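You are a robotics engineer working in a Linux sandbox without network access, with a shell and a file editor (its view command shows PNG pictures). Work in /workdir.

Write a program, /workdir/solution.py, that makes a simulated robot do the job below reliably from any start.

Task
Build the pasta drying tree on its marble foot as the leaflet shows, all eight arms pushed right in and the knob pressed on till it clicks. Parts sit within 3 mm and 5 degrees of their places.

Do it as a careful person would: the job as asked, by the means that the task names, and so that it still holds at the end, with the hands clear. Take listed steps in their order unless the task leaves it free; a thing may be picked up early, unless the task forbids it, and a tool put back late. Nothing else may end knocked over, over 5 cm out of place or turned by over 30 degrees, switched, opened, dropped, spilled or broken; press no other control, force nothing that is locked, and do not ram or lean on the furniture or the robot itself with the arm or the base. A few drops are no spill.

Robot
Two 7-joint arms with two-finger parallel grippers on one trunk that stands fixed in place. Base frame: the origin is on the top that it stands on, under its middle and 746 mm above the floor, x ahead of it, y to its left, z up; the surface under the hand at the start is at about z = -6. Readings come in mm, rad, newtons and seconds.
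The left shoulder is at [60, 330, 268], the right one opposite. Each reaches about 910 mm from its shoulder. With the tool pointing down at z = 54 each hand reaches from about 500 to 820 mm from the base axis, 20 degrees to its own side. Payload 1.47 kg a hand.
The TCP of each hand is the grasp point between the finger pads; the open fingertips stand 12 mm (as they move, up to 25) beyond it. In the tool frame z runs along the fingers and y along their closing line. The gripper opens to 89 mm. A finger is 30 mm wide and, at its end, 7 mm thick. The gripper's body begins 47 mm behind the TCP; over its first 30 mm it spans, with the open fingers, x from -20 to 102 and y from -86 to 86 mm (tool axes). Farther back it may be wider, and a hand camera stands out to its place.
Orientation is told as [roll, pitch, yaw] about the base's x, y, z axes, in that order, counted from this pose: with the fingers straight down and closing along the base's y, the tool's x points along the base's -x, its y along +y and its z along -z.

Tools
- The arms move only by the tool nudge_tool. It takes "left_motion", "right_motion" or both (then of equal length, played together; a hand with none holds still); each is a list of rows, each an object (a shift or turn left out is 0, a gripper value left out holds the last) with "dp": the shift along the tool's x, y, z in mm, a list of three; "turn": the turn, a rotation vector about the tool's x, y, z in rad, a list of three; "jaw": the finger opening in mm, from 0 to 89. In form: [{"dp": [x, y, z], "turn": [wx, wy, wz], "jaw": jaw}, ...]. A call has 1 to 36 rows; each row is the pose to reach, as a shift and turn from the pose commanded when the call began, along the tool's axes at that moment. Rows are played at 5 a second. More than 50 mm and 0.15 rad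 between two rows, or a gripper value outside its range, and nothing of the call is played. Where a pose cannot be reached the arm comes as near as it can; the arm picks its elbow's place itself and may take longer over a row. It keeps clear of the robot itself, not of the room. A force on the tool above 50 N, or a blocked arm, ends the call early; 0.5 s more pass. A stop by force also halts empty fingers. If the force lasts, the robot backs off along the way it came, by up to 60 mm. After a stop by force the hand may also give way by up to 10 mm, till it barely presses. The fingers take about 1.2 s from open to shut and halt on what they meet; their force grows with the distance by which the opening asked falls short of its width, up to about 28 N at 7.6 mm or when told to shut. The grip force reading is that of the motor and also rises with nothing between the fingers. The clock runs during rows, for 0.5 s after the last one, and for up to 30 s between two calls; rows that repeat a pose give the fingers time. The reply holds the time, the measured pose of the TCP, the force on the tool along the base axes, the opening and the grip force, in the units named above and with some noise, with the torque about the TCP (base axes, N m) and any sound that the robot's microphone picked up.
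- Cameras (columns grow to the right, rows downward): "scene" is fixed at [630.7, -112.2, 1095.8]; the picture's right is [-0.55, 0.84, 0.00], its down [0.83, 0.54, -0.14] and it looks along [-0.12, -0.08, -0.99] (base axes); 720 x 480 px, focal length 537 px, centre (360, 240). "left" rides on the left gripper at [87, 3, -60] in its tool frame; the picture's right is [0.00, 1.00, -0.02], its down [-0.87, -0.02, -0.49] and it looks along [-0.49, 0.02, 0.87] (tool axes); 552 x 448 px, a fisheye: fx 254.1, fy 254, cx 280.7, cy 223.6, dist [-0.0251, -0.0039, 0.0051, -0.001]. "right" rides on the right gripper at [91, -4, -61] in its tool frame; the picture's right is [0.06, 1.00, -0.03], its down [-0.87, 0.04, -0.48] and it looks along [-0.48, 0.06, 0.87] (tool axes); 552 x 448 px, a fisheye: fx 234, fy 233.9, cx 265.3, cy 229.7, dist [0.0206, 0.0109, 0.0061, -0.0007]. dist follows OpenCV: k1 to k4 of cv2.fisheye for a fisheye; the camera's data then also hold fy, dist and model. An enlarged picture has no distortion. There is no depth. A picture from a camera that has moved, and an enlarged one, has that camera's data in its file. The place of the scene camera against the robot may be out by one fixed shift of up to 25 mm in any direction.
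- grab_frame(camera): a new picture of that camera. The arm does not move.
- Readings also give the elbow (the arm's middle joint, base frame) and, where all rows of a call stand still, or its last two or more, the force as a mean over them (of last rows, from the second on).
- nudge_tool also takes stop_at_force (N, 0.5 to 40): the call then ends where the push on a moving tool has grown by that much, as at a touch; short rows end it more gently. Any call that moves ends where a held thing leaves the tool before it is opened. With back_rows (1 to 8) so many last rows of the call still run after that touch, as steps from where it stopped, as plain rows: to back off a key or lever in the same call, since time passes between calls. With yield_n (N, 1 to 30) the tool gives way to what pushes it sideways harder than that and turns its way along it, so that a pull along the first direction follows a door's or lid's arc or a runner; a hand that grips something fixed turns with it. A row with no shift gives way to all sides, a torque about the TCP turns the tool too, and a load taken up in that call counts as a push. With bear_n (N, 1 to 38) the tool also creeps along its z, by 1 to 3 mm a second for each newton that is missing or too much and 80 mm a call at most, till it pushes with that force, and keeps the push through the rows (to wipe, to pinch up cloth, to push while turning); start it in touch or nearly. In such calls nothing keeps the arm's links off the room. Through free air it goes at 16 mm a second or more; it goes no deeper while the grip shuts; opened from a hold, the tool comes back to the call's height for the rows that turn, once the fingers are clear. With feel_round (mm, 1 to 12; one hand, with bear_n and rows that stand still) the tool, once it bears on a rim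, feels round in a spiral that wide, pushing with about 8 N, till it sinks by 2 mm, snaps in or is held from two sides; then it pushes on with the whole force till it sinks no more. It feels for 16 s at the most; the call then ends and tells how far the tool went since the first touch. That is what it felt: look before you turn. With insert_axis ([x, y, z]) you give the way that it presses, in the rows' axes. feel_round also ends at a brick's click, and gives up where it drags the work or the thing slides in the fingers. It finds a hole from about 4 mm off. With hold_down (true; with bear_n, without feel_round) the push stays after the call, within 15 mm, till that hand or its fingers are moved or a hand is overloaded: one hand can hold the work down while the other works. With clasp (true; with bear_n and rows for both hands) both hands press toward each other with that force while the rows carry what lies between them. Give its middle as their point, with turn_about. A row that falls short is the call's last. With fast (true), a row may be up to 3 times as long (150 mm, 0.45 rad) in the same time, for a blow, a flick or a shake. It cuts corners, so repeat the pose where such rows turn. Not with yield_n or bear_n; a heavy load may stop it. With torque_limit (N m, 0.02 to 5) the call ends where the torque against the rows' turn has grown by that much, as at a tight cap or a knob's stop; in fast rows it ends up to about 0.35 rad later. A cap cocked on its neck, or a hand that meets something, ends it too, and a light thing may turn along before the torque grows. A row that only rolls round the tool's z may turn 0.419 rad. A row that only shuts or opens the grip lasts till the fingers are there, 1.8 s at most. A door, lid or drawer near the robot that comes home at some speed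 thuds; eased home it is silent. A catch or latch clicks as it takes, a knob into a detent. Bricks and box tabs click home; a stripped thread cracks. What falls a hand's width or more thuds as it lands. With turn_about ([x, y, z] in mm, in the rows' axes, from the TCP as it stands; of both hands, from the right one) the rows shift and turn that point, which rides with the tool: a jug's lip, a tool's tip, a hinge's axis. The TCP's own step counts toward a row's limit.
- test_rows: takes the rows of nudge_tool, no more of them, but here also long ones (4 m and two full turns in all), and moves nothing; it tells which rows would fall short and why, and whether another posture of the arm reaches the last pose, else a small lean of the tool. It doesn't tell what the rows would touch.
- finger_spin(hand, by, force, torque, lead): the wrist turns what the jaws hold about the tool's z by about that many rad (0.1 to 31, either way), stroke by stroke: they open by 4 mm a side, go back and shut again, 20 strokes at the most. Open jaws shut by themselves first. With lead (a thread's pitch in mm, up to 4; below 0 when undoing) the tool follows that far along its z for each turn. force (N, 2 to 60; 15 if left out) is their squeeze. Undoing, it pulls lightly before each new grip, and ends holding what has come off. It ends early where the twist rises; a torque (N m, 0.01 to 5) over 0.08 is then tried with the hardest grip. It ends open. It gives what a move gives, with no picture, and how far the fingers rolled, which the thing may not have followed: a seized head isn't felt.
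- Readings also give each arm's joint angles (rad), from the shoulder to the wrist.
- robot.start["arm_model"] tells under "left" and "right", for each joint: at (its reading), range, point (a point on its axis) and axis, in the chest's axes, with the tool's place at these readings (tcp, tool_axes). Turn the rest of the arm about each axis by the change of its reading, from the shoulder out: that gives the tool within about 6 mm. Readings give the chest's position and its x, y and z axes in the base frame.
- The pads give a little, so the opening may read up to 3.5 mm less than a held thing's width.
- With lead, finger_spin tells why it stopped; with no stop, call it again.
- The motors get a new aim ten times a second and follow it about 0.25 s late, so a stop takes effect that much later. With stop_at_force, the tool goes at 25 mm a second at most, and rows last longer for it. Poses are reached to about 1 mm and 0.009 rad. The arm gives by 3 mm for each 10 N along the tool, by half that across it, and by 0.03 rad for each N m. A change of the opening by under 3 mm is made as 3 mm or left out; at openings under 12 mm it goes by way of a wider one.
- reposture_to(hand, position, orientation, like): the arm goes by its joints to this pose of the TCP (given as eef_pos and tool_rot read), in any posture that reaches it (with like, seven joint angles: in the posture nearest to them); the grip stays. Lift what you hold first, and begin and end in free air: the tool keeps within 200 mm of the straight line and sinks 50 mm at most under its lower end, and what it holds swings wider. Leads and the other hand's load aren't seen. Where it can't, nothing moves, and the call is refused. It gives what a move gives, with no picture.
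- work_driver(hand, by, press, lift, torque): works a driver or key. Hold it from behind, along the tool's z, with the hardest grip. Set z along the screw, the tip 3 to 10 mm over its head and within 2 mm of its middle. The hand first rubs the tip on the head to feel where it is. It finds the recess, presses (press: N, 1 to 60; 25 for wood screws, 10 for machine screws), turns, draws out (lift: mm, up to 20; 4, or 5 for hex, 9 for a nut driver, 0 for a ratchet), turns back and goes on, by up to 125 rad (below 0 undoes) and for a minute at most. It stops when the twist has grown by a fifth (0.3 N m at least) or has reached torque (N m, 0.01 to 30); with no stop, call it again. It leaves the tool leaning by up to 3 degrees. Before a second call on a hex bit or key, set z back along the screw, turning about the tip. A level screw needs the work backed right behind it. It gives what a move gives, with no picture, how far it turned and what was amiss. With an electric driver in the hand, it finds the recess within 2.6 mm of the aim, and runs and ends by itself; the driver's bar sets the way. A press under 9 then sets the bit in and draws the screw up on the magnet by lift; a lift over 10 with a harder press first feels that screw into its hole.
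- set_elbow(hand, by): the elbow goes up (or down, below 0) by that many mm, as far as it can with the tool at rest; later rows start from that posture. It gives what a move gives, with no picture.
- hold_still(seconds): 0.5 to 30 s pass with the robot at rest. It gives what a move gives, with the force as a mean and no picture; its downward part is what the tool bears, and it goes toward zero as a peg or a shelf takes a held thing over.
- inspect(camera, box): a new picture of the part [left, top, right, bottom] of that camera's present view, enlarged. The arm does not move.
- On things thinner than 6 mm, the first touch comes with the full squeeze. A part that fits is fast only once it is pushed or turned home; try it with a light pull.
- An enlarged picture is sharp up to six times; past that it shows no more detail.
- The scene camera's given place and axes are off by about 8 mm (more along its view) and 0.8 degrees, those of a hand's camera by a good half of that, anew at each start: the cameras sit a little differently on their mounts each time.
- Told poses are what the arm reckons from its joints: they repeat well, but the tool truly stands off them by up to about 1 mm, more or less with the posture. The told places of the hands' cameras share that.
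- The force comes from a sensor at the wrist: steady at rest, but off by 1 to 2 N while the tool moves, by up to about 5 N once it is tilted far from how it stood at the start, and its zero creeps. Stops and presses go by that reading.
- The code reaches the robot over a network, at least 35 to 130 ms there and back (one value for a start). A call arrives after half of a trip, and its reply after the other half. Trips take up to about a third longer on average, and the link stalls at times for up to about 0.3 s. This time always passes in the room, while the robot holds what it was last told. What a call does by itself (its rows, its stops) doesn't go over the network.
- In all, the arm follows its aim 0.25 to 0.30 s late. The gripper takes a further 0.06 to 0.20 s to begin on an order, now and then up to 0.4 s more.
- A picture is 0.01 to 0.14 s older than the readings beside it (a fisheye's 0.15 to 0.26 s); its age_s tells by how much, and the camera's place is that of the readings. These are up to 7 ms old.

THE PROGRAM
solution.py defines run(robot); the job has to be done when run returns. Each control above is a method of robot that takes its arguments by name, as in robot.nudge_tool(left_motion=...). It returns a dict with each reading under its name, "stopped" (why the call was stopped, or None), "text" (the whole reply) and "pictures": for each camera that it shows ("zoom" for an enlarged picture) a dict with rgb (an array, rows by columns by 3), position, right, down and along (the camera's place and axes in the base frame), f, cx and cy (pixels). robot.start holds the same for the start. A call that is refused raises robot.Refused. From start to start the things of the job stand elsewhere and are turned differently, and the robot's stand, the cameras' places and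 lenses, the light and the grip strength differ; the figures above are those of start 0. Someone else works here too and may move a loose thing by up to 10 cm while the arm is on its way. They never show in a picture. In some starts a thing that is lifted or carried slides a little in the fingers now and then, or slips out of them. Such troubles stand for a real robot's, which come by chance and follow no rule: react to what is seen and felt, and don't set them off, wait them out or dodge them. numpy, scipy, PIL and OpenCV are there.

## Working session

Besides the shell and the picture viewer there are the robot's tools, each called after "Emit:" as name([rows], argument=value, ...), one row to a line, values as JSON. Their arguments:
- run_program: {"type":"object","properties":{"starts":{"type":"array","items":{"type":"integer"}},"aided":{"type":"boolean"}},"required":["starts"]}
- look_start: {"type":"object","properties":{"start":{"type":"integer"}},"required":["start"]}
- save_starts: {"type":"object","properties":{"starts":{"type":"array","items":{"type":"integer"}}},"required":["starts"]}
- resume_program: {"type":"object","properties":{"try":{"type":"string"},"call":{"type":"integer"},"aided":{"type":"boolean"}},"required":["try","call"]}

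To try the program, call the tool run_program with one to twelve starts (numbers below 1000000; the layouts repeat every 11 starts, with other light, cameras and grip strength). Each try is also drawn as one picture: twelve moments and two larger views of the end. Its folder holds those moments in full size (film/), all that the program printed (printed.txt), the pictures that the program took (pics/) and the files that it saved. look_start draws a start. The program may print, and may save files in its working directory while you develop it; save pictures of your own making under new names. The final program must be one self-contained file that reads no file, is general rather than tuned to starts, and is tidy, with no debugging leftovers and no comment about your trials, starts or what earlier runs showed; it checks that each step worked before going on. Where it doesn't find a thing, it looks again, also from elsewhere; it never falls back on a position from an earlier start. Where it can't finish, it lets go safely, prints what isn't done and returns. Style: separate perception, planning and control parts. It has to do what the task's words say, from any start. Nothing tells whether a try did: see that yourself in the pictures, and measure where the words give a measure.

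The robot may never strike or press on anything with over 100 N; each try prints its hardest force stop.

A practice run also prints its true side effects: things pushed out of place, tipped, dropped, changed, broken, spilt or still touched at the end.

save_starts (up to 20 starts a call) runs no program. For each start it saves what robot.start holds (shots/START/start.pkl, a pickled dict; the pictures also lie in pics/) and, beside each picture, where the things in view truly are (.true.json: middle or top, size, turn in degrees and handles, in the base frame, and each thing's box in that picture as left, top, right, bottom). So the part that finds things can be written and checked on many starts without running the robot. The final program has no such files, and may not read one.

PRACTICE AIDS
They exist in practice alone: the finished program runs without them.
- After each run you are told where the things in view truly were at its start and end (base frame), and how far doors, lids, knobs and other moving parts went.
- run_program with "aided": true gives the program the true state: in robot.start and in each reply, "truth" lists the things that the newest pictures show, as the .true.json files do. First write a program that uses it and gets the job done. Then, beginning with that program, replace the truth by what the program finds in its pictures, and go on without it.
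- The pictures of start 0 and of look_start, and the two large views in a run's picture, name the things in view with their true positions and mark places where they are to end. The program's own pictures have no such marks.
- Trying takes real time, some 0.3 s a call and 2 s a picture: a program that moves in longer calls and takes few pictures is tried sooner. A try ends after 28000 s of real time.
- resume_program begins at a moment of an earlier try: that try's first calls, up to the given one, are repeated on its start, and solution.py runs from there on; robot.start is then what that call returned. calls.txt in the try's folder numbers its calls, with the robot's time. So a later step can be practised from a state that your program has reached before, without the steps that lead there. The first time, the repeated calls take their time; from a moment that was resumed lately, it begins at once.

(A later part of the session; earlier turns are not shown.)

```bash
cd /workdir && sed -n 1,360p src/c_planning.py
```

```text
# ======================================================================================
# Planning
# ======================================================================================

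# Balls that cover the right arm as it points straight up: link, x and y from its base axis, z, radius.
# The left arm is its mirror image.
ARM_BALLS = np.array([
    (0, 0, 0, 30, 80), (0, 0, 0, 100, 72), (1, 0, 0, 160, 61), (1, 0, -14, 215, 61),
    (1, 0, -26, 268, 65), (2, 0, 70, 268, 62), (2, 0, 80, 335, 44), (2, 0, 50, 385, 46),
    (2, 0, 10, 425, 48), (2, 0, 0, 470, 48), (3, 15, 0, 515, 48), (3, 52, 0, 561, 50),
    (4, 52, -72, 561, 48), (4, 20, -68, 610, 42), (4, -10, -38, 660, 44), (4, -25, -5, 705, 44),
    (5, -25, 0, 750, 44), (5, -25, 30, 795, 42), (5, -25, 68, 845, 32), (5, -25, 58, 903, 44),
    (6, -25, 0, 903, 48), (6, -65, 0, 908, 42), (6, -101, 0, 908, 44), (6, -101, 0, 950, 42),
    (7, -101, 0, 995, 42)], float)
COLUMN_BALLS, UPPER_ARM_BALLS, WRIST_BALL = 5, 10, 19
# The robot's camera mast, as rods: one end, the other end, radius.
MAST = np.array([(-4, 0, 112, -46, 0, 256, 12), (-46, 0, 256, -89, 0, 447, 16), (-89, 0, 447, -90, 0, 700, 24),
                 (-80, 0, 740, -80, 0, 800, 70), (0, 0, 0, 0, 0, 55, 44), (-100, 12, 106, 63, 12, 106, 5),
                 (-100, -12, 106, 63, -12, 106, 5)], float)
CLUTTER = 28.0              # height of the things that lie about on the table
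HEADROOM = 290.0            # above this, things that stand beside the work are out of the way
MARGIN, AMPLE = 10.0, 40.0  # least clearance, and one beyond which more is of no use
EASY = 118.0                # a mark that is good enough where both hands work side by side
ALIKE = 0.35                # postures that differ by less need no planned way between them
SWINGS = (0.0, 0.6, -0.6, 1.2, -1.2)
# For each joint: the middle and half the width of its comfortable range, and the cost of a radian beyond.
COMFORT = np.array([(0, 0.4, 0, 0, 0, 0, 0), (1.4, 1.2, 0, 0, 0, 0, 0), (12, 15, 6, 0, 0, 0, 1)])
OTHER = {"left": "right", "right": "left"}
OPENING = {"post": 55.0, "head": 50.0, "dowel": 18.0, "knob": 50.0}     # of the jaws, to take a part
LEAST_BITE = 2.2            # of the fingertips beyond a dowel's axis
PEEPING = 56.0              # opening of the jaws, to see a part between them
# Grips on a dowel: how far out from its middle, lean (below 0: the camera is on the side of its tip)
# and roll in degrees, cost.
DOWEL_GRIPS = [(18, 20, 0, 0), (30, 20, 0, 4), (18, 27, 0, 5), (6, 27, 0, 8), (45, 5, 0, 5)]
UNUSUAL_DOWEL_GRIPS = [(along, lean, roll, cost + 0.9 * abs(roll)) for roll in (0, 10, -10, 18, -18, 26, -26)
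                       for along, lean, cost in ((14, 20, 3), (30, 13, 7), (31, 7, 9), (55, 0, 10), (68, 10, 8),
                                                 (30, -35, 20), (68, -16, 16))]


class ArmModel:
    """Kinematics and shape of one arm. Postures come in rows of seven joint angles."""

    def __init__(self, start, hand, camera):
        model = start["arm_model"][hand]
        chest = np.eye(4)
        chest[:3, :3], chest[:3, 3] = np.array(start["chest axes"]).T, start["chest position"]
        self.at = np.array(model["at"], float)
        self.low, self.high = np.array(model["range"], float).T
        self.points = apply(chest, model["point"])
        self.axes = unit(np.array(model["axis"], float)) @ chest[:3, :3].T
        self.twists = np.zeros((7, 4, 4))
        for twist, point, direction in zip(self.twists, self.points, self.axes):
            twist[:3, :3] = np.cross(np.eye(3), direction)
            twist[:3, 3] = np.cross(point, direction)
        self.tool_at = chest @ pose(model["tcp"], Rotation.from_matrix(np.array(model["tool_axes"]).T).as_rotvec())
        self.base = self.points[0] * [1, 1, 0]
        self.sense = np.sign(self.axes[0, 2])
        self.camera = camera
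        upright = self.links(np.zeros((1, 7)))[0]
        self.tool_upright = upright[7] @ self.tool_at
        self.ball_links = ARM_BALLS[:, 0].astype(int)
        places = self.base + ARM_BALLS[:, 1:4] * [1, self.sense, 1]
        self.ball_places = np.array([np.r_[apply(inverse(upright[link]), place), 1]
                                     for link, place in zip(self.ball_links, places)])

    def links(self, Q):
        change = (Q - self.at)[:, :, None, None]
        steps = np.eye(4) + np.sin(change) * self.twists + (1 - np.cos(change)) * (self.twists @ self.twists)
        frames = [np.broadcast_to(np.eye(4), (len(Q), 4, 4))]
        for k in range(7):
            frames.append(frames[-1] @ steps[:, k])
        return np.stack(frames, 1)

    def tool(self, Q):
        return self.links(Q)[:, 7] @ self.tool_at

    def follow(self, goals, Q, keep_swing=False, rounds=14):
        """The postures in which the arm ends if it goes to the goals by the least joint motion,
        and whether it gets there."""
        Q = np.array(Q, float)
        for _ in range(rounds):
            links = self.links(Q)
            tool = links[:, 7] @ self.tool_at
            twist = np.cross(tool[:, :3, :3], goals[:, :3, :3], axis=1).sum(2) / 2
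            error = np.hstack([(origin(goals) - origin(tool)) / 300, twist])
            if np.abs(error).max() < 1e-4:
                break
            axes = np.einsum("nkij,kj->nki", links[:, :7, :3, :3], self.axes)
            points = np.einsum("nkij,kj->nki", links[:, :7, :3, :3], self.points) + origin(links[:, :7])
            rates = np.concatenate([np.cross(axes, origin(tool)[:, None] - points) / 300, axes], 2)
            if keep_swing:
                rates[:, 2] = 0
            gram = rates.transpose(0, 2, 1) @ rates + 1e-3 * np.eye(6)
            step = (rates @ np.linalg.solve(gram, error[..., None]))[..., 0]
            Q += step / np.maximum(1, np.abs(step).max(1, keepdims=True) / 0.4)
        facing = np.einsum("nij,nij->n", tool[:, :3, :3], goals[:, :3, :3]) > 2.9
        return Q, facing & (np.abs(error).max(1) < 2e-3)

    def solve(self, goals, swing):
        """Elbow-up postures for the goals, with the upper arm rolled by swing."""
        wrist = origin(goals) - 247 * axis(goals) - self.points[1]
        out = np.maximum(np.hypot(wrist[:, 0], wrist[:, 1]) - 76, 40)
        span = np.clip(np.hypot(out, wrist[:, 2]), 150, 635)
        upper, lower = 298.0, 351.0
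        Q = np.zeros((len(goals), 7))
        Q[:, 1] = (np.arctan2(out, wrist[:, 2]) - 0.18
                   - np.arccos((upper ** 2 + span ** 2 - lower ** 2) / (2 * upper * span)))
        Q[:, 3] = 0.40 + np.arccos((span ** 2 - upper ** 2 - lower ** 2) / (2 * upper * lower))
        Q[:, 0], Q[:, 2] = self.sense * (bearing(wrist) - 0.8 * swing), self.sense * swing
        rest = (np.linalg.inv(self.links(Q)[:, 7] @ self.tool_at @ inverse(self.tool_upright))
                @ goals @ inverse(self.tool_upright))
        Q[:, 4] = self.sense * np.arctan2(rest[:, 1, 2], rest[:, 0, 2])
        Q[:, 5] = np.arccos(np.clip(rest[:, 2, 2], -1, 1))
        Q[:, 6] = self.sense * np.arctan2(rest[:, 2, 1], -rest[:, 2, 0])
        Q, reached = self.follow(goals, Q, keep_swing=True)
        Q[:, ::2] = wrap(Q[:, ::2])
        return Q, reached

    def freedom(self, Q):
        """How far the joints are from their stops, a stretched elbow and a straight wrist."""
        stops = np.minimum(Q - self.low, self.high - Q).min(1)
        return np.minimum(stops, np.minimum(Q[:, 3] - 0.6, np.abs(Q[:, 5]) - 0.1))

    def balls(self, Q, jaw, load=(), fingers=True):
        """Centres (for each posture) and radii of balls that cover the arm, the hand and its load."""
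        body = origin(self.camera) - 22 * axis(self.camera)
        hand = [(-37, 0, -92, 23), (-37, 0, -110, 23), (*body, 26), (62, 0, -112, 22)]
        for side in (-1, 1):
            hand += [(0, 22 * side, -74, 33), (0, 17 * side, -105, 36), (0, 13 * side, -135, 38),
                     (0, side * (39 + 0.37 * jaw), -42 - 0.28 * jaw, 16), (0, side * (jaw / 2 + 6), -25, 17)]
        if fingers:
            hand += [(0, side * (jaw / 2 + 4), z, 16) for side in (-1, 1) for z in (-5, 12)]
        hand = np.array(hand + list(load), float)
        links = self.links(Q)
        on_arm = np.einsum("nkij,kj->nki", links[:, self.ball_links, :3], self.ball_places)
        tool = links[:, 7] @ self.tool_at
        on_hand = np.einsum("nij,kj->nki", tool[:, :3, :3], hand[:, :3]) + origin(tool)[:, None]
        return np.concatenate([on_arm, on_hand], 1), np.r_[ARM_BALLS[:, 4], hand[:, 3]]


def rod_gaps(centres, radii, rods):
    """For each posture, the least gap between its balls and the rods."""
    start, along = rods[:, :3], rods[:, 3:6] - rods[:, :3]
    points = centres.reshape(-1, 3)
    length = (along ** 2).sum(1) + 1e-9
    onto = points @ along.T - (start * along).sum(1)
    share = np.clip(onto / length, 0, 1)
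    square = (points ** 2).sum(1)[:, None] - 2 * points @ start.T + (start ** 2).sum(1)
    gaps = np.sqrt(np.maximum(square - share * (2 * onto - share * length), 0)) - rods[:, 6]
    return (gaps.min(1).reshape(centres.shape[:2]) - radii).min(1)


def beyond_hull(corners, points):
    """How far points are outside the convex hull of some corners, seen from above."""
    faces = ConvexHull(corners).equations
    return (points[..., :2] @ faces[:, :2].T + faces[:, 2]).max(-1)


def apart(posture, other):
    """A distance between postures in which joints count by how far they move the arm."""
    return np.linalg.norm((posture - other) * [1, 1, 0.8, 0.8, 0.5, 0.5, 0.25], axis=-1)


def find_route(start, goal, vias, free):
    """Grows branches of free postures from both ends toward the vias till two can be joined, and cuts
    the corners off the route so found. Gives its postures after the start, or None."""
    def line(a, b):
        return np.linspace(a, b, int(apart(a, b) / 0.018) + 3)

    def nearest(tree, posture):
        return tree[apart(np.array([branch[-1] for branch in tree]), posture).argmin()]

    def grown(branch, via):
        steps = line(branch[-1], via)
        return branch + [steps[max(0, np.logical_and.accumulate(free(steps)).sum() - 2)]]

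    def pruned(route):
        far = next(k for k in range(len(route) - 1, 0, -1) if k == 1 or free(line(route[0], route[k])).all())
        return [route[far]] + (pruned(route[far:]) if far < len(route) - 1 else [])

    if free(line(start, goal)).all():
        return [goal]
    from_start, from_goal = [[start]], [[goal]]
    for via in vias[free(vias)]:
        for tree in (from_start, from_goal):
            tree.append(grown(nearest(tree, via), via))
            first, last = nearest(from_start, tree[-1][-1]), nearest(from_goal, tree[-1][-1])
            if free(line(first[-1], last[-1])).all():
                return pruned(first + last[::-1])
    return None


def load_balls(kind, held, scale):
    """Balls in the tool's frame that cover a part with the pose `held` in that frame."""
    shape = {"post": [(z, 20) for z in range(-75, 76, 25)], "dowel": [(z, 10) for z in range(-72, 73, 16)],
             "head": [(15, 22), (40, 42)], "knob": [(14, 19)]}[kind]
    return [(*apply(held, UP * z * scale), radius * scale) for z, radius in shape]


def bite(held):
    """How far the fingertips reach beyond the axis of a dowel with this pose in the tool's frame."""
    slope = held[2, 2] / held[0, 2]
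    return FINGERTIP - held[2, 3] + held[0, 3] * slope + 8 * abs(slope)


@dataclass
class Choice:
    """A way to do something: the hand, its tool poses in turn, the posture for each, and a mark."""
    mark: float
    hand: str = None
    poses: np.ndarray = None
    postures: np.ndarray = None
    option: object = None


def best(choices):
    return max(choices, key=lambda choice: choice.mark, default=Choice(-np.inf))


def ranked(choices):
    return sorted((choice for choice in choices if choice.mark > 0), key=lambda choice: -choice.mark)


class Planner:
    """Chooses postures and paths that keep clear of the robot, the tree and the room."""

    def __init__(self, world, arms):
        self.world, self.arms = world, arms
        self.random = np.random.default_rng(0)
        self.rest = {}
        self.way_back = {hand: np.zeros((0, 7)) for hand in arms}
        self.balked = []            # hands and postures that they have failed to reach
        for hand, arm in arms.items():
            self.rest[hand] = arm.solve(tool_pose(arm.base + [370, 0.08 * arm.base[1], 370], 0)[None], 0.0)[0][0]

    def obstacles(self, without=None):
        world, s = self.world, self.world.scale
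        rods = list(MAST)
        if without != "head":
            rods += [(*world.on_axis(head, 30), *world.on_axis(head, 42), 42 * s) for head in world.loose["head"]]
        if world.post_stands and without != "tree":
            rods.append((*origin(world.foot), *world.on_axis(world.foot, 150), 19 * s))
        if world.head is not None and without != "tree":
            rods.append((*world.on_axis(world.head, 36), *world.on_axis(world.head, 42), 42 * s))
            for hole in world.filled:
                dowel = world.seat(hole)
                rods.append((*world.on_axis(dowel, -60), *world.on_axis(dowel, 78), 8 * s))
        return np.array(rods)

    def arm_rods(self, hand, posture, jaw=40.0, load=()):
        centres, radii = self.arms[hand].balls(posture[None], jaw, load)
        return np.column_stack([centres[0], centres[0], radii])

    def parked(self, hand):
        return self.arm_rods(hand, self.rest[hand])

    def room_gaps(self, centres, radii):
        """Only the space over and just around the parts counts as free. It widens with height."""
        bases = [(x, 0.92 * arm.base[1]) for arm in self.arms.values() for x in (0, 110)]
        parked = [(x, 0.92 * arm.base[1]) for arm in self.arms.values() for x in (-80, 430)]
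        height = centres[..., 2] - self.world.table
        low = np.minimum(80 + 0.45 * height, 185) - beyond_hull(bases + self.world.outline, centres)
        high = np.minimum(185 - beyond_hull(bases + parked + self.world.outline, centres), height - HEADROOM + MARGIN)
        return (np.maximum(low, high) - radii).min(1)

    def gaps(self, hand, Q, rods, jaw, load=(), fingers=True):
        """For each posture, an arm's clearance from itself, the rods, the table and the room."""
        centres, radii = self.arms[hand].balls(Q, jaw, load, fingers)
        own = np.linalg.norm(centres[:, WRIST_BALL:, None] - centres[:, None, :UPPER_ARM_BALLS], axis=-1)
        own = (own - radii[WRIST_BALL:, None] - radii[:UPPER_ARM_BALLS]).min((1, 2))
        centres, radii = centres[:, COLUMN_BALLS:], radii[COLUMN_BALLS:]
        table = (centres[..., 2] - radii).min(1) - self.world.table - CLUTTER
        return np.column_stack([own, rod_gaps(centres, radii, rods), MARGIN + 15 * table,
                                MARGIN + 2 * (self.room_gaps(centres, radii) - MARGIN)])

    def rate(self, hand, options, jaw, rods=None, without=None, swings=SWINGS, fingers=False):
        """Marks for options, each (tool poses in turn, cost, tag). A mark below 0 rules one out."""
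        arm = self.arms[hand]
        if not options:
            return []
        if rods is None:
            rods = self.parked(OTHER[hand])
        rods = np.vstack([self.obstacles(without), rods])
        poses = np.repeat(np.array([option[0] for option in options]), len(swings), 0)
        swing = np.tile(swings, len(options))
        postures = np.zeros(poses.shape[:2] + (7,))
        room = np.full(len(poses), AMPLE)
        alive = np.arange(len(poses))
        for k, opening in enumerate(np.broadcast_to(jaw, poses.shape[1])):
            Q, reached = (arm.follow(poses[alive, k], postures[alive, k - 1]) if k
                          else arm.solve(poses[:, 0], swing))
            postures[alive, k] = Q
            gap = np.minimum(self.gaps(hand, Q, rods, opening, fingers=fingers).min(1), 130 * arm.freedom(Q))
            room[alive] = np.where(reached, np.minimum(room[alive], gap), -np.inf)
            alive = alive[room[alive] >= MARGIN]
            if not len(alive):
                break
        cost = np.repeat([option[1] for option in options], len(swings))
        cost = cost + np.maximum(0, np.abs(postures[:, 0] - COMFORT[0]) - COMFORT[1]) @ COMFORT[2]
        cost += sum(20 * (apart(postures[:, 0], posture) < 0.2) for side, posture in self.balked if side == hand)
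        marks = np.where(room >= MARGIN, 100 + room - cost, -np.inf)
        picks = marks.reshape(len(options), -1).argmax(1) + len(swings) * np.arange(len(options))
        return [Choice(marks[n], hand, poses[n], postures[n], option[2]) for n, option in zip(picks, options)]

    def vias(self, hand, start, goal, spread):
        """Random postures by which a way from start to goal may lead, those of the least detour first."""
        arm, random = self.arms[hand], self.random
        seeds = start + np.clip(random.uniform(-0.4, 1.4, (200, 1)), 0, 1) * (goal - start)
        seeds[::2, 6] = random.uniform(*sorted([start[6], goal[6]]), 100)
        tools = arm.tool(seeds)
        tools[:, :2, 3] += random.normal(0, spread, (200, 2)) * random.uniform(0, 1, (200, 1))
        tools[:, 2, 3] += (400 - tools[:, 2, 3]) * random.uniform(0, 1, 200)
        raised = seeds + random.normal(0, spread / 400, (200, 7))
        raised[:, 1:6] += (self.rest[hand] - seeds)[:, 1:6] * random.uniform(0, 1.1, (200, 1))
        vias = np.vstack([arm.follow(tools, seeds, rounds=5)[0], raised, self.rest[hand]])
        vias = vias[arm.freedom(vias) > 0.05]
        return vias[np.argsort(apart(vias, start) + apart(vias, goal))]

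    def path(self, hand, start, goal, rods, jaw, load=(), margins=MARGIN * np.array([2, 1, 1, 0.3, 0.3])):
        """Postures that lead from start to goal along straight lines in joint space, or None."""
        gaps = partial(self.gaps, hand, rods=np.vstack([self.obstacles(), rods]), jaw=jaw, load=load)
        ends = np.array([start, goal])
        at_ends = gaps(ends)

        def free(Q, margin):
            near_ends = at_ends - 3 + 20 * apart(Q[:, None], ends)[..., None]
            return np.all(gaps(Q) >= np.minimum(margin, near_ends.min(1)), 1)

        for margin, spread in zip(margins, (60, 100, 200, 150, 300)):
            vias = self.vias(hand, start, goal, spread)
            if margin <= MARGIN:
                vias = np.vstack([self.way_back[hand], vias])
            route = find_route(start, goal, vias, partial(free, margin=margin))
            if route:
                self.way_back[hand] = np.array([start, *route])[::-1]
                return route
        return None


class Tactics:
    """The ways to do each step of the job, and the best of them."""

    def __init__(self, world, planner):
        self.world, self.planner = world, planner

    def vantages(self, hand, target, distance, leans=(-30,), rolls=(0,)):
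        """Ways to aim a hand's camera at a point, the best first."""
        camera = self.planner.arms[hand].camera
        options = []
        for azimuth, lean, roll in itertools.product(range(0, 360, 30), leans, rolls):
            tool = tool_pose(target, azimuth * DEG, lean * DEG, roll * DEG)
            options.append(([tool @ pose(-apply(camera, UP * distance))], 0, None))
        return ranked(self.planner.rate(hand, options, 70, swings=SWINGS[:3], fingers=True))

    def calibration_tour(self, hand):
        """Looks at the foot from near and far, with the hand turned in as different ways as the arm easily allows."""
        def vantages(distances):
            for distance in distances:
                choices = self.vantages(hand, origin(self.world.foot), distance, (-45, -25, 5), (-22, 0, 22))
```

```bash
cd /workdir && sed -n 360,710p src/c_planning.py
```

```text
                choices = self.vantages(hand, origin(self.world.foot), distance, (-45, -25, 5), (-22, 0, 22))
                if len(choices) >= 12:
                    break
            return [choice for choice in choices if choice.mark > choices[0].mark - 18]

        def novelty(choice):
            handy = np.abs(choice.postures[0] - tour[0].postures[0]).max() < 1.7
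            turns = [turn_of(inverse(choice.poses[0]) @ other.poses[0]) for other in tour]
            return handy * np.linalg.norm(np.multiply(turns, [1, 1, 0.6]), axis=1).min()

        near, far = vantages((180, 215, 250)), vantages((360, 320))
        tour = near[:1]
        for choices in (near, near, far, far) if near and far else ():
            tour.append(max(choices, key=novelty))
        return sorted(tour, key=lambda choice: choice.postures[0, 6])

    def step_aside(self, hand, posture, jaw):
        """A free step across a hand's view, in the tool's frame, for a second look; None if there is none."""
        planner, arm = self.planner, self.planner.arms[hand]
        steps = np.array([pose([0, side, -back]) for side in (55, -55, 35, -35) for back in (0, 25)])
        Q, reached = arm.follow(arm.tool(posture[None]) @ steps, np.tile(posture, (len(steps), 1)))
        rods = np.vstack([planner.obstacles(), planner.parked(OTHER[hand])])
        room = np.minimum(planner.gaps(hand, Q, rods, jaw).min(1), 130 * arm.freedom(Q))
        room = np.where(reached, np.minimum(room, 2 * MARGIN), 0)
        return steps[room.argmax()] if room.max() > MARGIN else None

    def site(self):
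        """The place nearest to the foot at which the tree's arms clear the robot all round."""
        world, s = self.world, self.world.scale
        here = origin(world.foot)
        shifts = np.array([r * heading(a) for r in range(0, 200, 6) for a in np.arange(36) * 10 * DEG])
        places = (here + shifts)[:, :2]
        crown = (DISC_RADIUS + DOWEL_LENGTH - HOLE_DEPTH) * s
        lack = np.maximum(0, crown + 55 - np.linalg.norm(places - MAST[0, 3:5] * 0.75, axis=1))
        for arm in self.planner.arms.values():
            reach = np.linalg.norm(places - arm.base[:2], axis=1)
            lack += np.maximum(0, crown + 137 * s - reach) + np.maximum(0, reach - 640)
        things = [(world.on_axis(part, z)[:2], radius) for kind, radius, heights in
                  (("head", 45, [0]), ("knob", 20, [0]), ("dowel", 35, [-65, 0, 65]))
                  for part in world.loose[kind] for z in heights]
        for place, radius in things:
            least = min(FOOT_RADIUS * s + radius + 8, np.linalg.norm(here[:2] - place))
            for share in (0.5, 1.0):
                lack += 5 * np.maximum(0, least - np.linalg.norm((here + share * shifts)[:, :2] - place, axis=1))
        return shifted(world.foot, shifts[np.argmin(3 * lack + np.linalg.norm(shifts, axis=1))])

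    def stand(self):
        """The foot's pose at the site, turned so that the first dowel has a hole within easy reach."""
        world, site = self.world, self.site()
        grasp, _, taken = self.grasps("dowel", pose_along(UP * (world.table + REST_HEIGHT), X))[0]
        with world.supposing(head=site @ pose(UP * (POST_LENGTH - 2 * TENON_LENGTH) * world.scale)):
            marks = np.array([[self.fitting(hand, hole, inverse(grasp) @ taken)[0].mark
                               for hole in (np.arange(24) + 0.5) / 3] for hand in OTHER])
        marks = np.clip(np.minimum(marks, np.roll(marks, 1, 1)).max(0), 0, EASY).reshape(4, 6).max(0)
        steps = max(range(-3, 3), key=lambda k: marks[k] - 2 * abs(k))
        return site @ pose(turn=UP * steps * 15 * DEG)

    def grasps(self, kind, part, unusual=False):
        """Tool poses that hold a loose part, each with a cost and the part's pose as it is taken."""
        world = self.world

        def at(point, azimuth, lean, lowest, roll=0.0):
            tool = tool_pose(point, azimuth, lean, roll)
            below = FINGERTIP * abs(tool[2, 2]) + 15 * abs(tool[2, 0]) + (OPENING[kind] / 2 + 7) * abs(tool[2, 1])
            return backed(tool, (lowest + below - point[2]) / abs(tool[2, 2]))

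        if kind == "head":
            lowest = world.on_axis(part, DISC_TOP)[2] + 1.5
            return [(at(world.on_axis(part, 60), azimuth * DEG, lean * DEG, lowest), 2 * abs(lean), part)
                    for azimuth in range(0, 360, 30) for lean in ((10, -10, 18, -18) if unusual else (0,))]
        if kind == "knob":
            return [(at(world.on_axis(part, 12), azimuth * DEG, lean * DEG, part[2, 3] + 4), 0.4 * abs(lean), part)
                    for azimuth in range(0, 360, 30) for lean in ((20, -20, 35, -35, -50) if unusual else (0,))]
        found = []
        for end in (1, -1):
            taken = pose_along(origin(part), end * axis(part))
            azimuth = bearing(axis(taken))
            if kind == "post":
                found += [(at(world.on_axis(taken, 12), azimuth + np.pi, -lean * DEG, origin(part)[2] - 10),
                           abs(lean - 45), taken) for lean in ((55, 35) if unusual else (45,))]
                continue
            for along, lean, roll, cost in UNUSUAL_DOWEL_GRIPS if unusual else DOWEL_GRIPS:
                point, flip = world.on_axis(taken, along), -1 if lean < 0 else 1
                grasp = at(point, bearing(flip * axis(taken)), lean * DEG - flip * np.arcsin(axis(taken)[2]),
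                           max(point[2] - 9.5 - 0.25 * abs(roll), world.table + 1), roll * DEG)
                depth = bite(inverse(grasp) @ taken)
                on_rail = along > RAIL_SPAN / 2 - 20 and point[2] - world.table > 12
                if depth > LEAST_BITE + 1:
                    cost += 2 * max(0, 7 - depth) + 12 * on_rail + 7 * self.crowding(grasp, part)
                    found.append((grasp, cost, taken @ pose(turn=UP * flip * roll * DEG)))
        return found

    def crowding(self, grasp, dowel):
        """How deep the backs of the open fingers would cut into the other dowels."""
        world = self.world
        points = [world.on_axis(other, z) for other in world.loose["dowel"] if not same_place(other, dowel)
                  for z in range(-78, 79, 4)]
        points = apply(inverse(grasp), np.reshape(points, (-1, 3)))
        points[:, :2] = np.abs(points[:, :2])
        corners = np.array([(15, 7, FINGERTIP), (15, 14, 15)]) + Y * OPENING["dowel"] / 2
        gaps = np.linalg.norm(np.maximum(points[:, None] - corners, 0), axis=-1)
        return (DOWEL_RADIUS * world.scale + 0.5 - gaps).max(initial=0)

    def futility(self, tool):
        """The cost of trying again where, or just as, it has been tried in vain."""
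        changes = [inverse(tool) @ other for other in self.world.futile]
        return sum((12 + 18 * (np.linalg.norm(turn_of(change)) < 9 * DEG)) * (np.linalg.norm(origin(change)) < 16)
                   for change in changes)

    @staticmethod
    def approach(kind, grasp):
        """Tool poses to look at a part, to stand over it and to grip it."""
        over = shifted(grasp, UP * 24) if kind == "dowel" else backed(shifted(grasp, UP * 10), 28)
        return [over @ pose([0, np.clip(-170 * grasp[2, 1], -30, 30), -60]), over, grasp]

    def takings(self, kind, part, hands):
        """Ways to take a part, the best first. The option of each is the part's pose in the hand."""
        choices, jaws = [], [PEEPING, OPENING[kind], OPENING[kind]]
        for unusual in (False, True):
            options = [(self.approach(kind, grasp), cost + self.futility(grasp), inverse(grasp) @ taken)
                       for grasp, cost, taken in self.grasps(kind, part, unusual)]
            choices += [choice for hand in hands
                        for choice in self.planner.rate(hand, options, jaws, without=kind)]
            usable = ranked(choices)
            if kind == "dowel" and self.is_jammed(part):
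                usable = self.with_pinning(usable[:8], part)
            if best(usable).mark > 122:
                break
        return usable

    def mounting(self, hand, kind, held):
        """The way to bring the post, head or knob down onto its place: over it, home, and what may follow."""
        world, s = self.world, self.world.scale
        grip = inverse(held)
        options = []
        if kind == "post":
            for k in range(4):
                home = world.foot @ pose(UP * (POST_LENGTH / 2 - TENON_LENGTH) * s, UP * k * np.pi / 2) @ grip
                moved = world.stand @ inverse(world.foot) @ home
                options.append(([shifted(home, UP * 60), home, moved, backed(moved, 70)], 0, None))
        elif kind == "head":
            top = world.foot @ pose(UP * (POST_LENGTH - 2 * TENON_LENGTH) * s)
            for k, other in itertools.product(range(8), (np.pi / 4, -np.pi / 4)):
                home = top @ pose(turn=UP * k * np.pi / 4) @ grip
                options.append(([shifted(home, UP * 60), home, turned(home, origin(top), other)], 0, other))
        else:
            for k in range(12):
                home = pose(world.on_axis(world.head, NECK_TOP), UP * k * np.pi / 6) @ grip
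                options.append(([shifted(home, UP * 50), home], 0, None))
        return best(self.planner.rate(hand, options, OPENING[kind], without="tree"))

    def taking(self, kind, part, hands=tuple(OTHER), like=None):
        """The best way to take a part from which it can also be put in its place. One that is like an
        earlier choice has the edge."""
        def mark(choice):
            alike = like and like.hand == choice.hand and np.abs(like.postures[0] - choice.postures[0]).max() < ALIKE
            return choice.mark + 12 * bool(alike)

        choices = sorted(self.takings(kind, part, hands), key=mark, reverse=True)[:12]
        for least in (112, 0):
            for choice in choices:
                if kind == "dowel":
                    sequel = best(self.fitting(choice.hand, hole, choice.option)[0] for hole in self.open_holes())
                else:
                    sequel = self.mounting(choice.hand, kind, choice.option)
                if sequel.mark > least:
                    return choice
        return Choice(-np.inf)

    def mates(self, dowel):
        """Where the other dowels of a dowel's rest lie, or have lain."""
        world = self.world
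        gone = [seen for seen in world.seen_dowels if not any(same_place(seen, loose) for loose in world.loose["dowel"])]
        return [other for other in world.loose["dowel"] + gone if other[2, 3] - world.table > 9
                and np.linalg.norm(origin(other) - origin(dowel)) < 150 and not same_place(other, dowel)]

    def splay(self, dowel):
        """How much farther a dowel is from its mates at the rail on its z side than at the other."""
        ends = [self.world.on_axis(dowel, z) for z in (-RAIL_SPAN / 2, RAIL_SPAN / 2)]
        return np.median([np.diff(np.abs(apply(inverse(mate), ends)[:, 1])) for mate in self.mates(dowel)] or [0])

    def has_stuck(self, dowel):
        return any(same_place(dowel, other) for other in self.world.stuck)

    def is_jammed(self, dowel):
        """A dowel that lies level but askew on its rest is likely to be jammed between the lugs."""
        level = abs(dowel[2, 2]) < 2.5 * DEG and dowel[2, 3] - self.world.table > 12
        return self.has_stuck(dowel) or (level and 8 < abs(self.splay(dowel)) < 30)

    def unhooking(self, dowel):
        """Moves that free a jammed dowel: the end that splays out rises, then the other."""
        pinched, free = (self.world.on_axis(dowel, np.copysign(RAIL_SPAN / 2, self.splay(dowel)) * side) for side in (-1, 1))
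        hinge = 7 * DEG * unit(np.cross(free - pinched, UP))
        first = pose(pinched, hinge) @ pose(-pinched)
        return [first, first @ pose(free, -hinge) @ pose(-free)]

    def pinning(self, taking, dowel):
        """The way for the other hand to hold down a dowel's rest: by another dowel on it, or by a rail."""
        world, options = self.world, []
        for mate in self.mates(dowel):
            points = ([world.on_axis(mate, z) + UP * DOWEL_RADIUS for z in (-30, 0, 30)]
                      if any(mate is loose for loose in world.loose["dowel"]) else
                      [world.on_axis(mate, z) for z in (-RAIL_SPAN / 2, RAIL_SPAN / 2)])
            for point, quarter, lean, roll in itertools.product(points, range(4), (-45, -25, 0, 15), (-32, 0, 32)):
                tool = tool_pose(point, bearing(axis(mate)) + quarter * np.pi / 2, lean * DEG, roll * DEG)
                tool = tool @ pose([*np.clip(4 * tool[2, :2], -1, 1) * [13, 5], -FINGERTIP])
                cost = np.linalg.norm(point - origin(dowel)) / 6 + (abs(lean) + abs(roll)) / 15 + self.futility(tool)
                options.append(([backed(shifted(tool, UP * 25), 70), shifted(tool, UP * 25), tool], cost - 15, None))
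        rods = np.vstack([self.planner.arm_rods(taking.hand, posture, 18) for posture in taking.postures[1:]])
        return best(self.planner.rate(OTHER[taking.hand], options, 0, rods, swings=SWINGS[:3]))

    def with_pinning(self, takings, dowel):
        """Ways to take a jammed dowel, marked down where the other hand can't well hold its rest."""
        choices, unpinned = [], -np.inf if self.has_stuck(dowel) else 60
        for taking in takings:
            if taking.mark > best(choices).mark + 5:
                mark = min(taking.mark, max(self.pinning(taking, dowel).mark, unpinned))
                choices.append(replace(taking, mark=mark))
        return ranked(choices)

    def knob_is_handy(self, knob):
        """Whether the knob is still easy to get at with arms all round the tree."""
        planner = self.planner
        with self.world.supposing(filled=np.arange(0, 8, 0.25)):
            choice = self.taking("knob", knob)
            return choice.mark > 100 and bool(planner.path(
                choice.hand, planner.rest[choice.hand], choice.postures[0], planner.parked(OTHER[choice.hand]),
                PEEPING, margins=[2 * MARGIN] * 2))

    def free_spots(self, kind):
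        """Places among the things on the table where a part could lie, the roomiest and clearest of the tree first."""
        world = self.world
        outline, foot = np.array(world.outline), origin(world.foot)
        spots = np.array(list(itertools.product(*map(np.arange, outline.min(0), outline.max(0), (30, 30)), [world.table])))
        rods = [(*foot, *foot, FOOT_RADIUS * world.scale + 10), (0, 0, 0, 0, 0, 0, 130)]
        rods += [(*arm.base, *arm.base, 150) for arm in self.planner.arms.values()]
        rods += [(*world.on_axis(part, -70), *world.on_axis(part, 70), 45) for part in world.seen_dowels]
        rods += [(*origin(part), *origin(part), 60) for other in ("head", "knob") for part in world.loose[other]]
        room = np.minimum(15 - beyond_hull(outline, spots), rod_gaps(spots[:, None], 0, np.array(rods)))
        lack = np.maximum(0, {"post": 100, "head": 50, "dowel": 90, "knob": 25}[kind] - room)
        return spots[np.argsort(12 * lack + np.abs(np.linalg.norm(spots - foot, axis=1) - 310))]

    def putting(self, hand, kind, held):
        """The way to lay a part on a free spot from which it is easily taken. The option is its pose there."""
        height = {"post": POST_WIDTH / 2, "dowel": DOWEL_RADIUS}.get(kind, 0) * self.world.scale
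        choices = []
        for spot in self.free_spots(kind)[:150]:
            parts = [pose_along(spot + UP * height, heading(azimuth)) if kind in LONG else pose(spot, UP * azimuth)
                     for azimuth in np.arange(12) * np.pi / 6]
            options = [([backed(shifted(part @ inverse(held), UP * 25), 45), part @ inverse(held)], 0, part)
                       for part in parts]
            choice = best(self.planner.rate(hand, options, OPENING[kind]))
            if choice.mark > 115 and (kind != "knob" or self.knob_is_handy(choice.option)):
                return choice
            choices += ranked([choice])
        return best(choices[:3])

    def from_above(self, height, jaw, postures):
        """The way to bring fingertips down the head's axis to this height, best from near an arm's present posture."""
        place = self.world.on_axis(self.world.head, height) + UP * FINGERTIP
        options = [([tool_pose(place + UP * rise, azimuth * DEG) for rise in (65, 0)], 0, None)
                   for azimuth in range(0, 360, 30)]
        return max((choice for hand in OTHER for choice in self.planner.rate(hand, options, jaw, without="tree")),
                   key=lambda choice: choice.mark - 8 * apart(choice.postures[0], postures[choice.hand]))

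    def neck_grip(self, azimuth):
        return tool_pose(self.world.on_axis(self.world.head, DISC_TOP) + UP * (FINGERTIP + 2), azimuth)

    def push_pose(self, dowel):
        """The tool pose in which the side of the shut fingers touches this dowel's outer end."""
        end = self.world.on_axis(dowel, DOWEL_LENGTH / 2)
        return backed(tool_pose(end + 15 * axis(dowel), bearing(axis(dowel)), -np.arcsin(axis(dowel)[2])), 3)

    def fitting(self, hand, hole, held=None):
        """Ways for one hand to fit the dowel that it holds, or else only to push the one in the hole, and
        for the other hand to hold the head by its neck."""
        seat = self.world.seat(hole)
        pushing = [self.push_pose(seat @ pose(UP * out)) for out in (22, 0)]
        carried = ([shifted(pushing[0], UP * 50)] if held is None else
                   [seat @ pose(UP * out) @ inverse(held) for out in (70, 10)])
        grips = [self.neck_grip(bearing(axis(seat)) + side * 85 * DEG) for side in (1, -1)]
        holds = [([shifted(grip, UP * 55), grip], 0, None) for grip in grips]
        pairs = []
        for swing in SWINGS[:3]:
            fit = self.planner.rate(hand, [(carried + pushing, 0, hole)], 21, without="tree", swings=[swing])[0]
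            if fit.mark > max([0] + [pair[0].mark for pair in pairs]):
                rods = np.vstack([self.planner.arm_rods(hand, posture, 12) for posture in fit.postures[[0, 1, -1]]])
                hold = best(self.planner.rate(OTHER[hand], holds, 36, rods, without="tree"))
                fit.mark = min(fit.mark, hold.mark)
                pairs.append((fit, hold))
        return max(pairs, key=lambda pair: pair[0].mark, default=(Choice(-np.inf), None))

    def turning(self, angle, hands=tuple(OTHER)):
        """The way to turn the whole tree on the table by one of its arms, held at the root."""
        world = self.world
        options = []
        for hole, side in itertools.product(world.filled, (1, -1)):
            dowel = world.seat(hole)
            grip = backed(tool_pose(world.on_axis(dowel, -22), bearing(side * axis(dowel))), 8)
            path = [turned(grip, origin(world.head), share * angle) for share in np.linspace(0, 1, 5)]
            options.append(([shifted(grip, UP * 50), *path, shifted(path[-1], UP * 50)], 0, hole))
        return best(choice for hand in hands for choice in self.planner.rate(hand, options, 36, without="tree"))

    def open_holes(self):
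        """The holes whose turn it is: first those along the post's faces, then those between."""
        empty = [hole for hole in range(8) if hole not in self.world.filled]
        return [hole for hole in empty if hole % 2 == 0] or empty

    def next_arm(self):
        """How far to turn the tree first, and which dowel to take then with which hand. A jammed one comes
        first, while there is room for both hands at its rest."""
        world = self.world
        dowels = sorted(world.loose["dowel"], key=lambda dowel: np.linalg.norm((origin(dowel) - origin(world.head))[:2]))

        def offers(dowels, allowance):
            for rank, dowel in enumerate(dowels):
                for taking in self.takings("dowel", dowel, OTHER)[:8] if 4 * rank < allowance() - 3 else ():
                    yield 4 * rank + 100 + AMPLE - taking.mark, taking.hand, taking.option, dowel

        with suppress(Setback):
            return self.best_turn(OTHER, partial(offers, [dowel for dowel in dowels if self.is_jammed(dowel)]))
        return self.best_turn(OTHER, partial(offers, dowels))

    def turn_for(self, hand, held):
        """How far the other hand is to turn the tree for a dowel that is in hand."""
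        return self.best_turn([OTHER[hand]], lambda allowance: [(0, hand, held, None)])[0]

    def best_turn(self, turners, offers):
        """The cheapest turn of the tree, hand and dowel among offers of (cost, hand, pose in it, dowel)."""
        world, head = self.world, self.world.head
        least, plan, unease = 200, None, {}
        for steps in sorted(range(-12, 13), key=abs):
            angle, effort = steps * 15 * DEG, 12 + abs(steps) if steps else 0
            if effort > least - 3 or (steps and self.turning(angle, turners).mark < 0):
                continue
            with world.supposing(head=turned(head, origin(head), angle)):
                for cost, hand, held, dowel in offers(lambda: least - effort):
                    for hole in self.open_holes() if effort + cost < least else ():
                        key = (hand, (3 * hole + steps) % 24, *np.round(turn_of(held), 1), round(held[0, 3] / 10))
                        if key not in unease:
                            unease[key] = 2 * max(0, EASY - self.fitting(hand, hole, held)[0].mark)
                        if effort + cost + unease[key] < least:
                            least, plan = effort + cost + unease[key], (angle, hand, dowel)
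        if plan is None:
            raise Setback("no dowel can be brought to a hole")
        return plan
```

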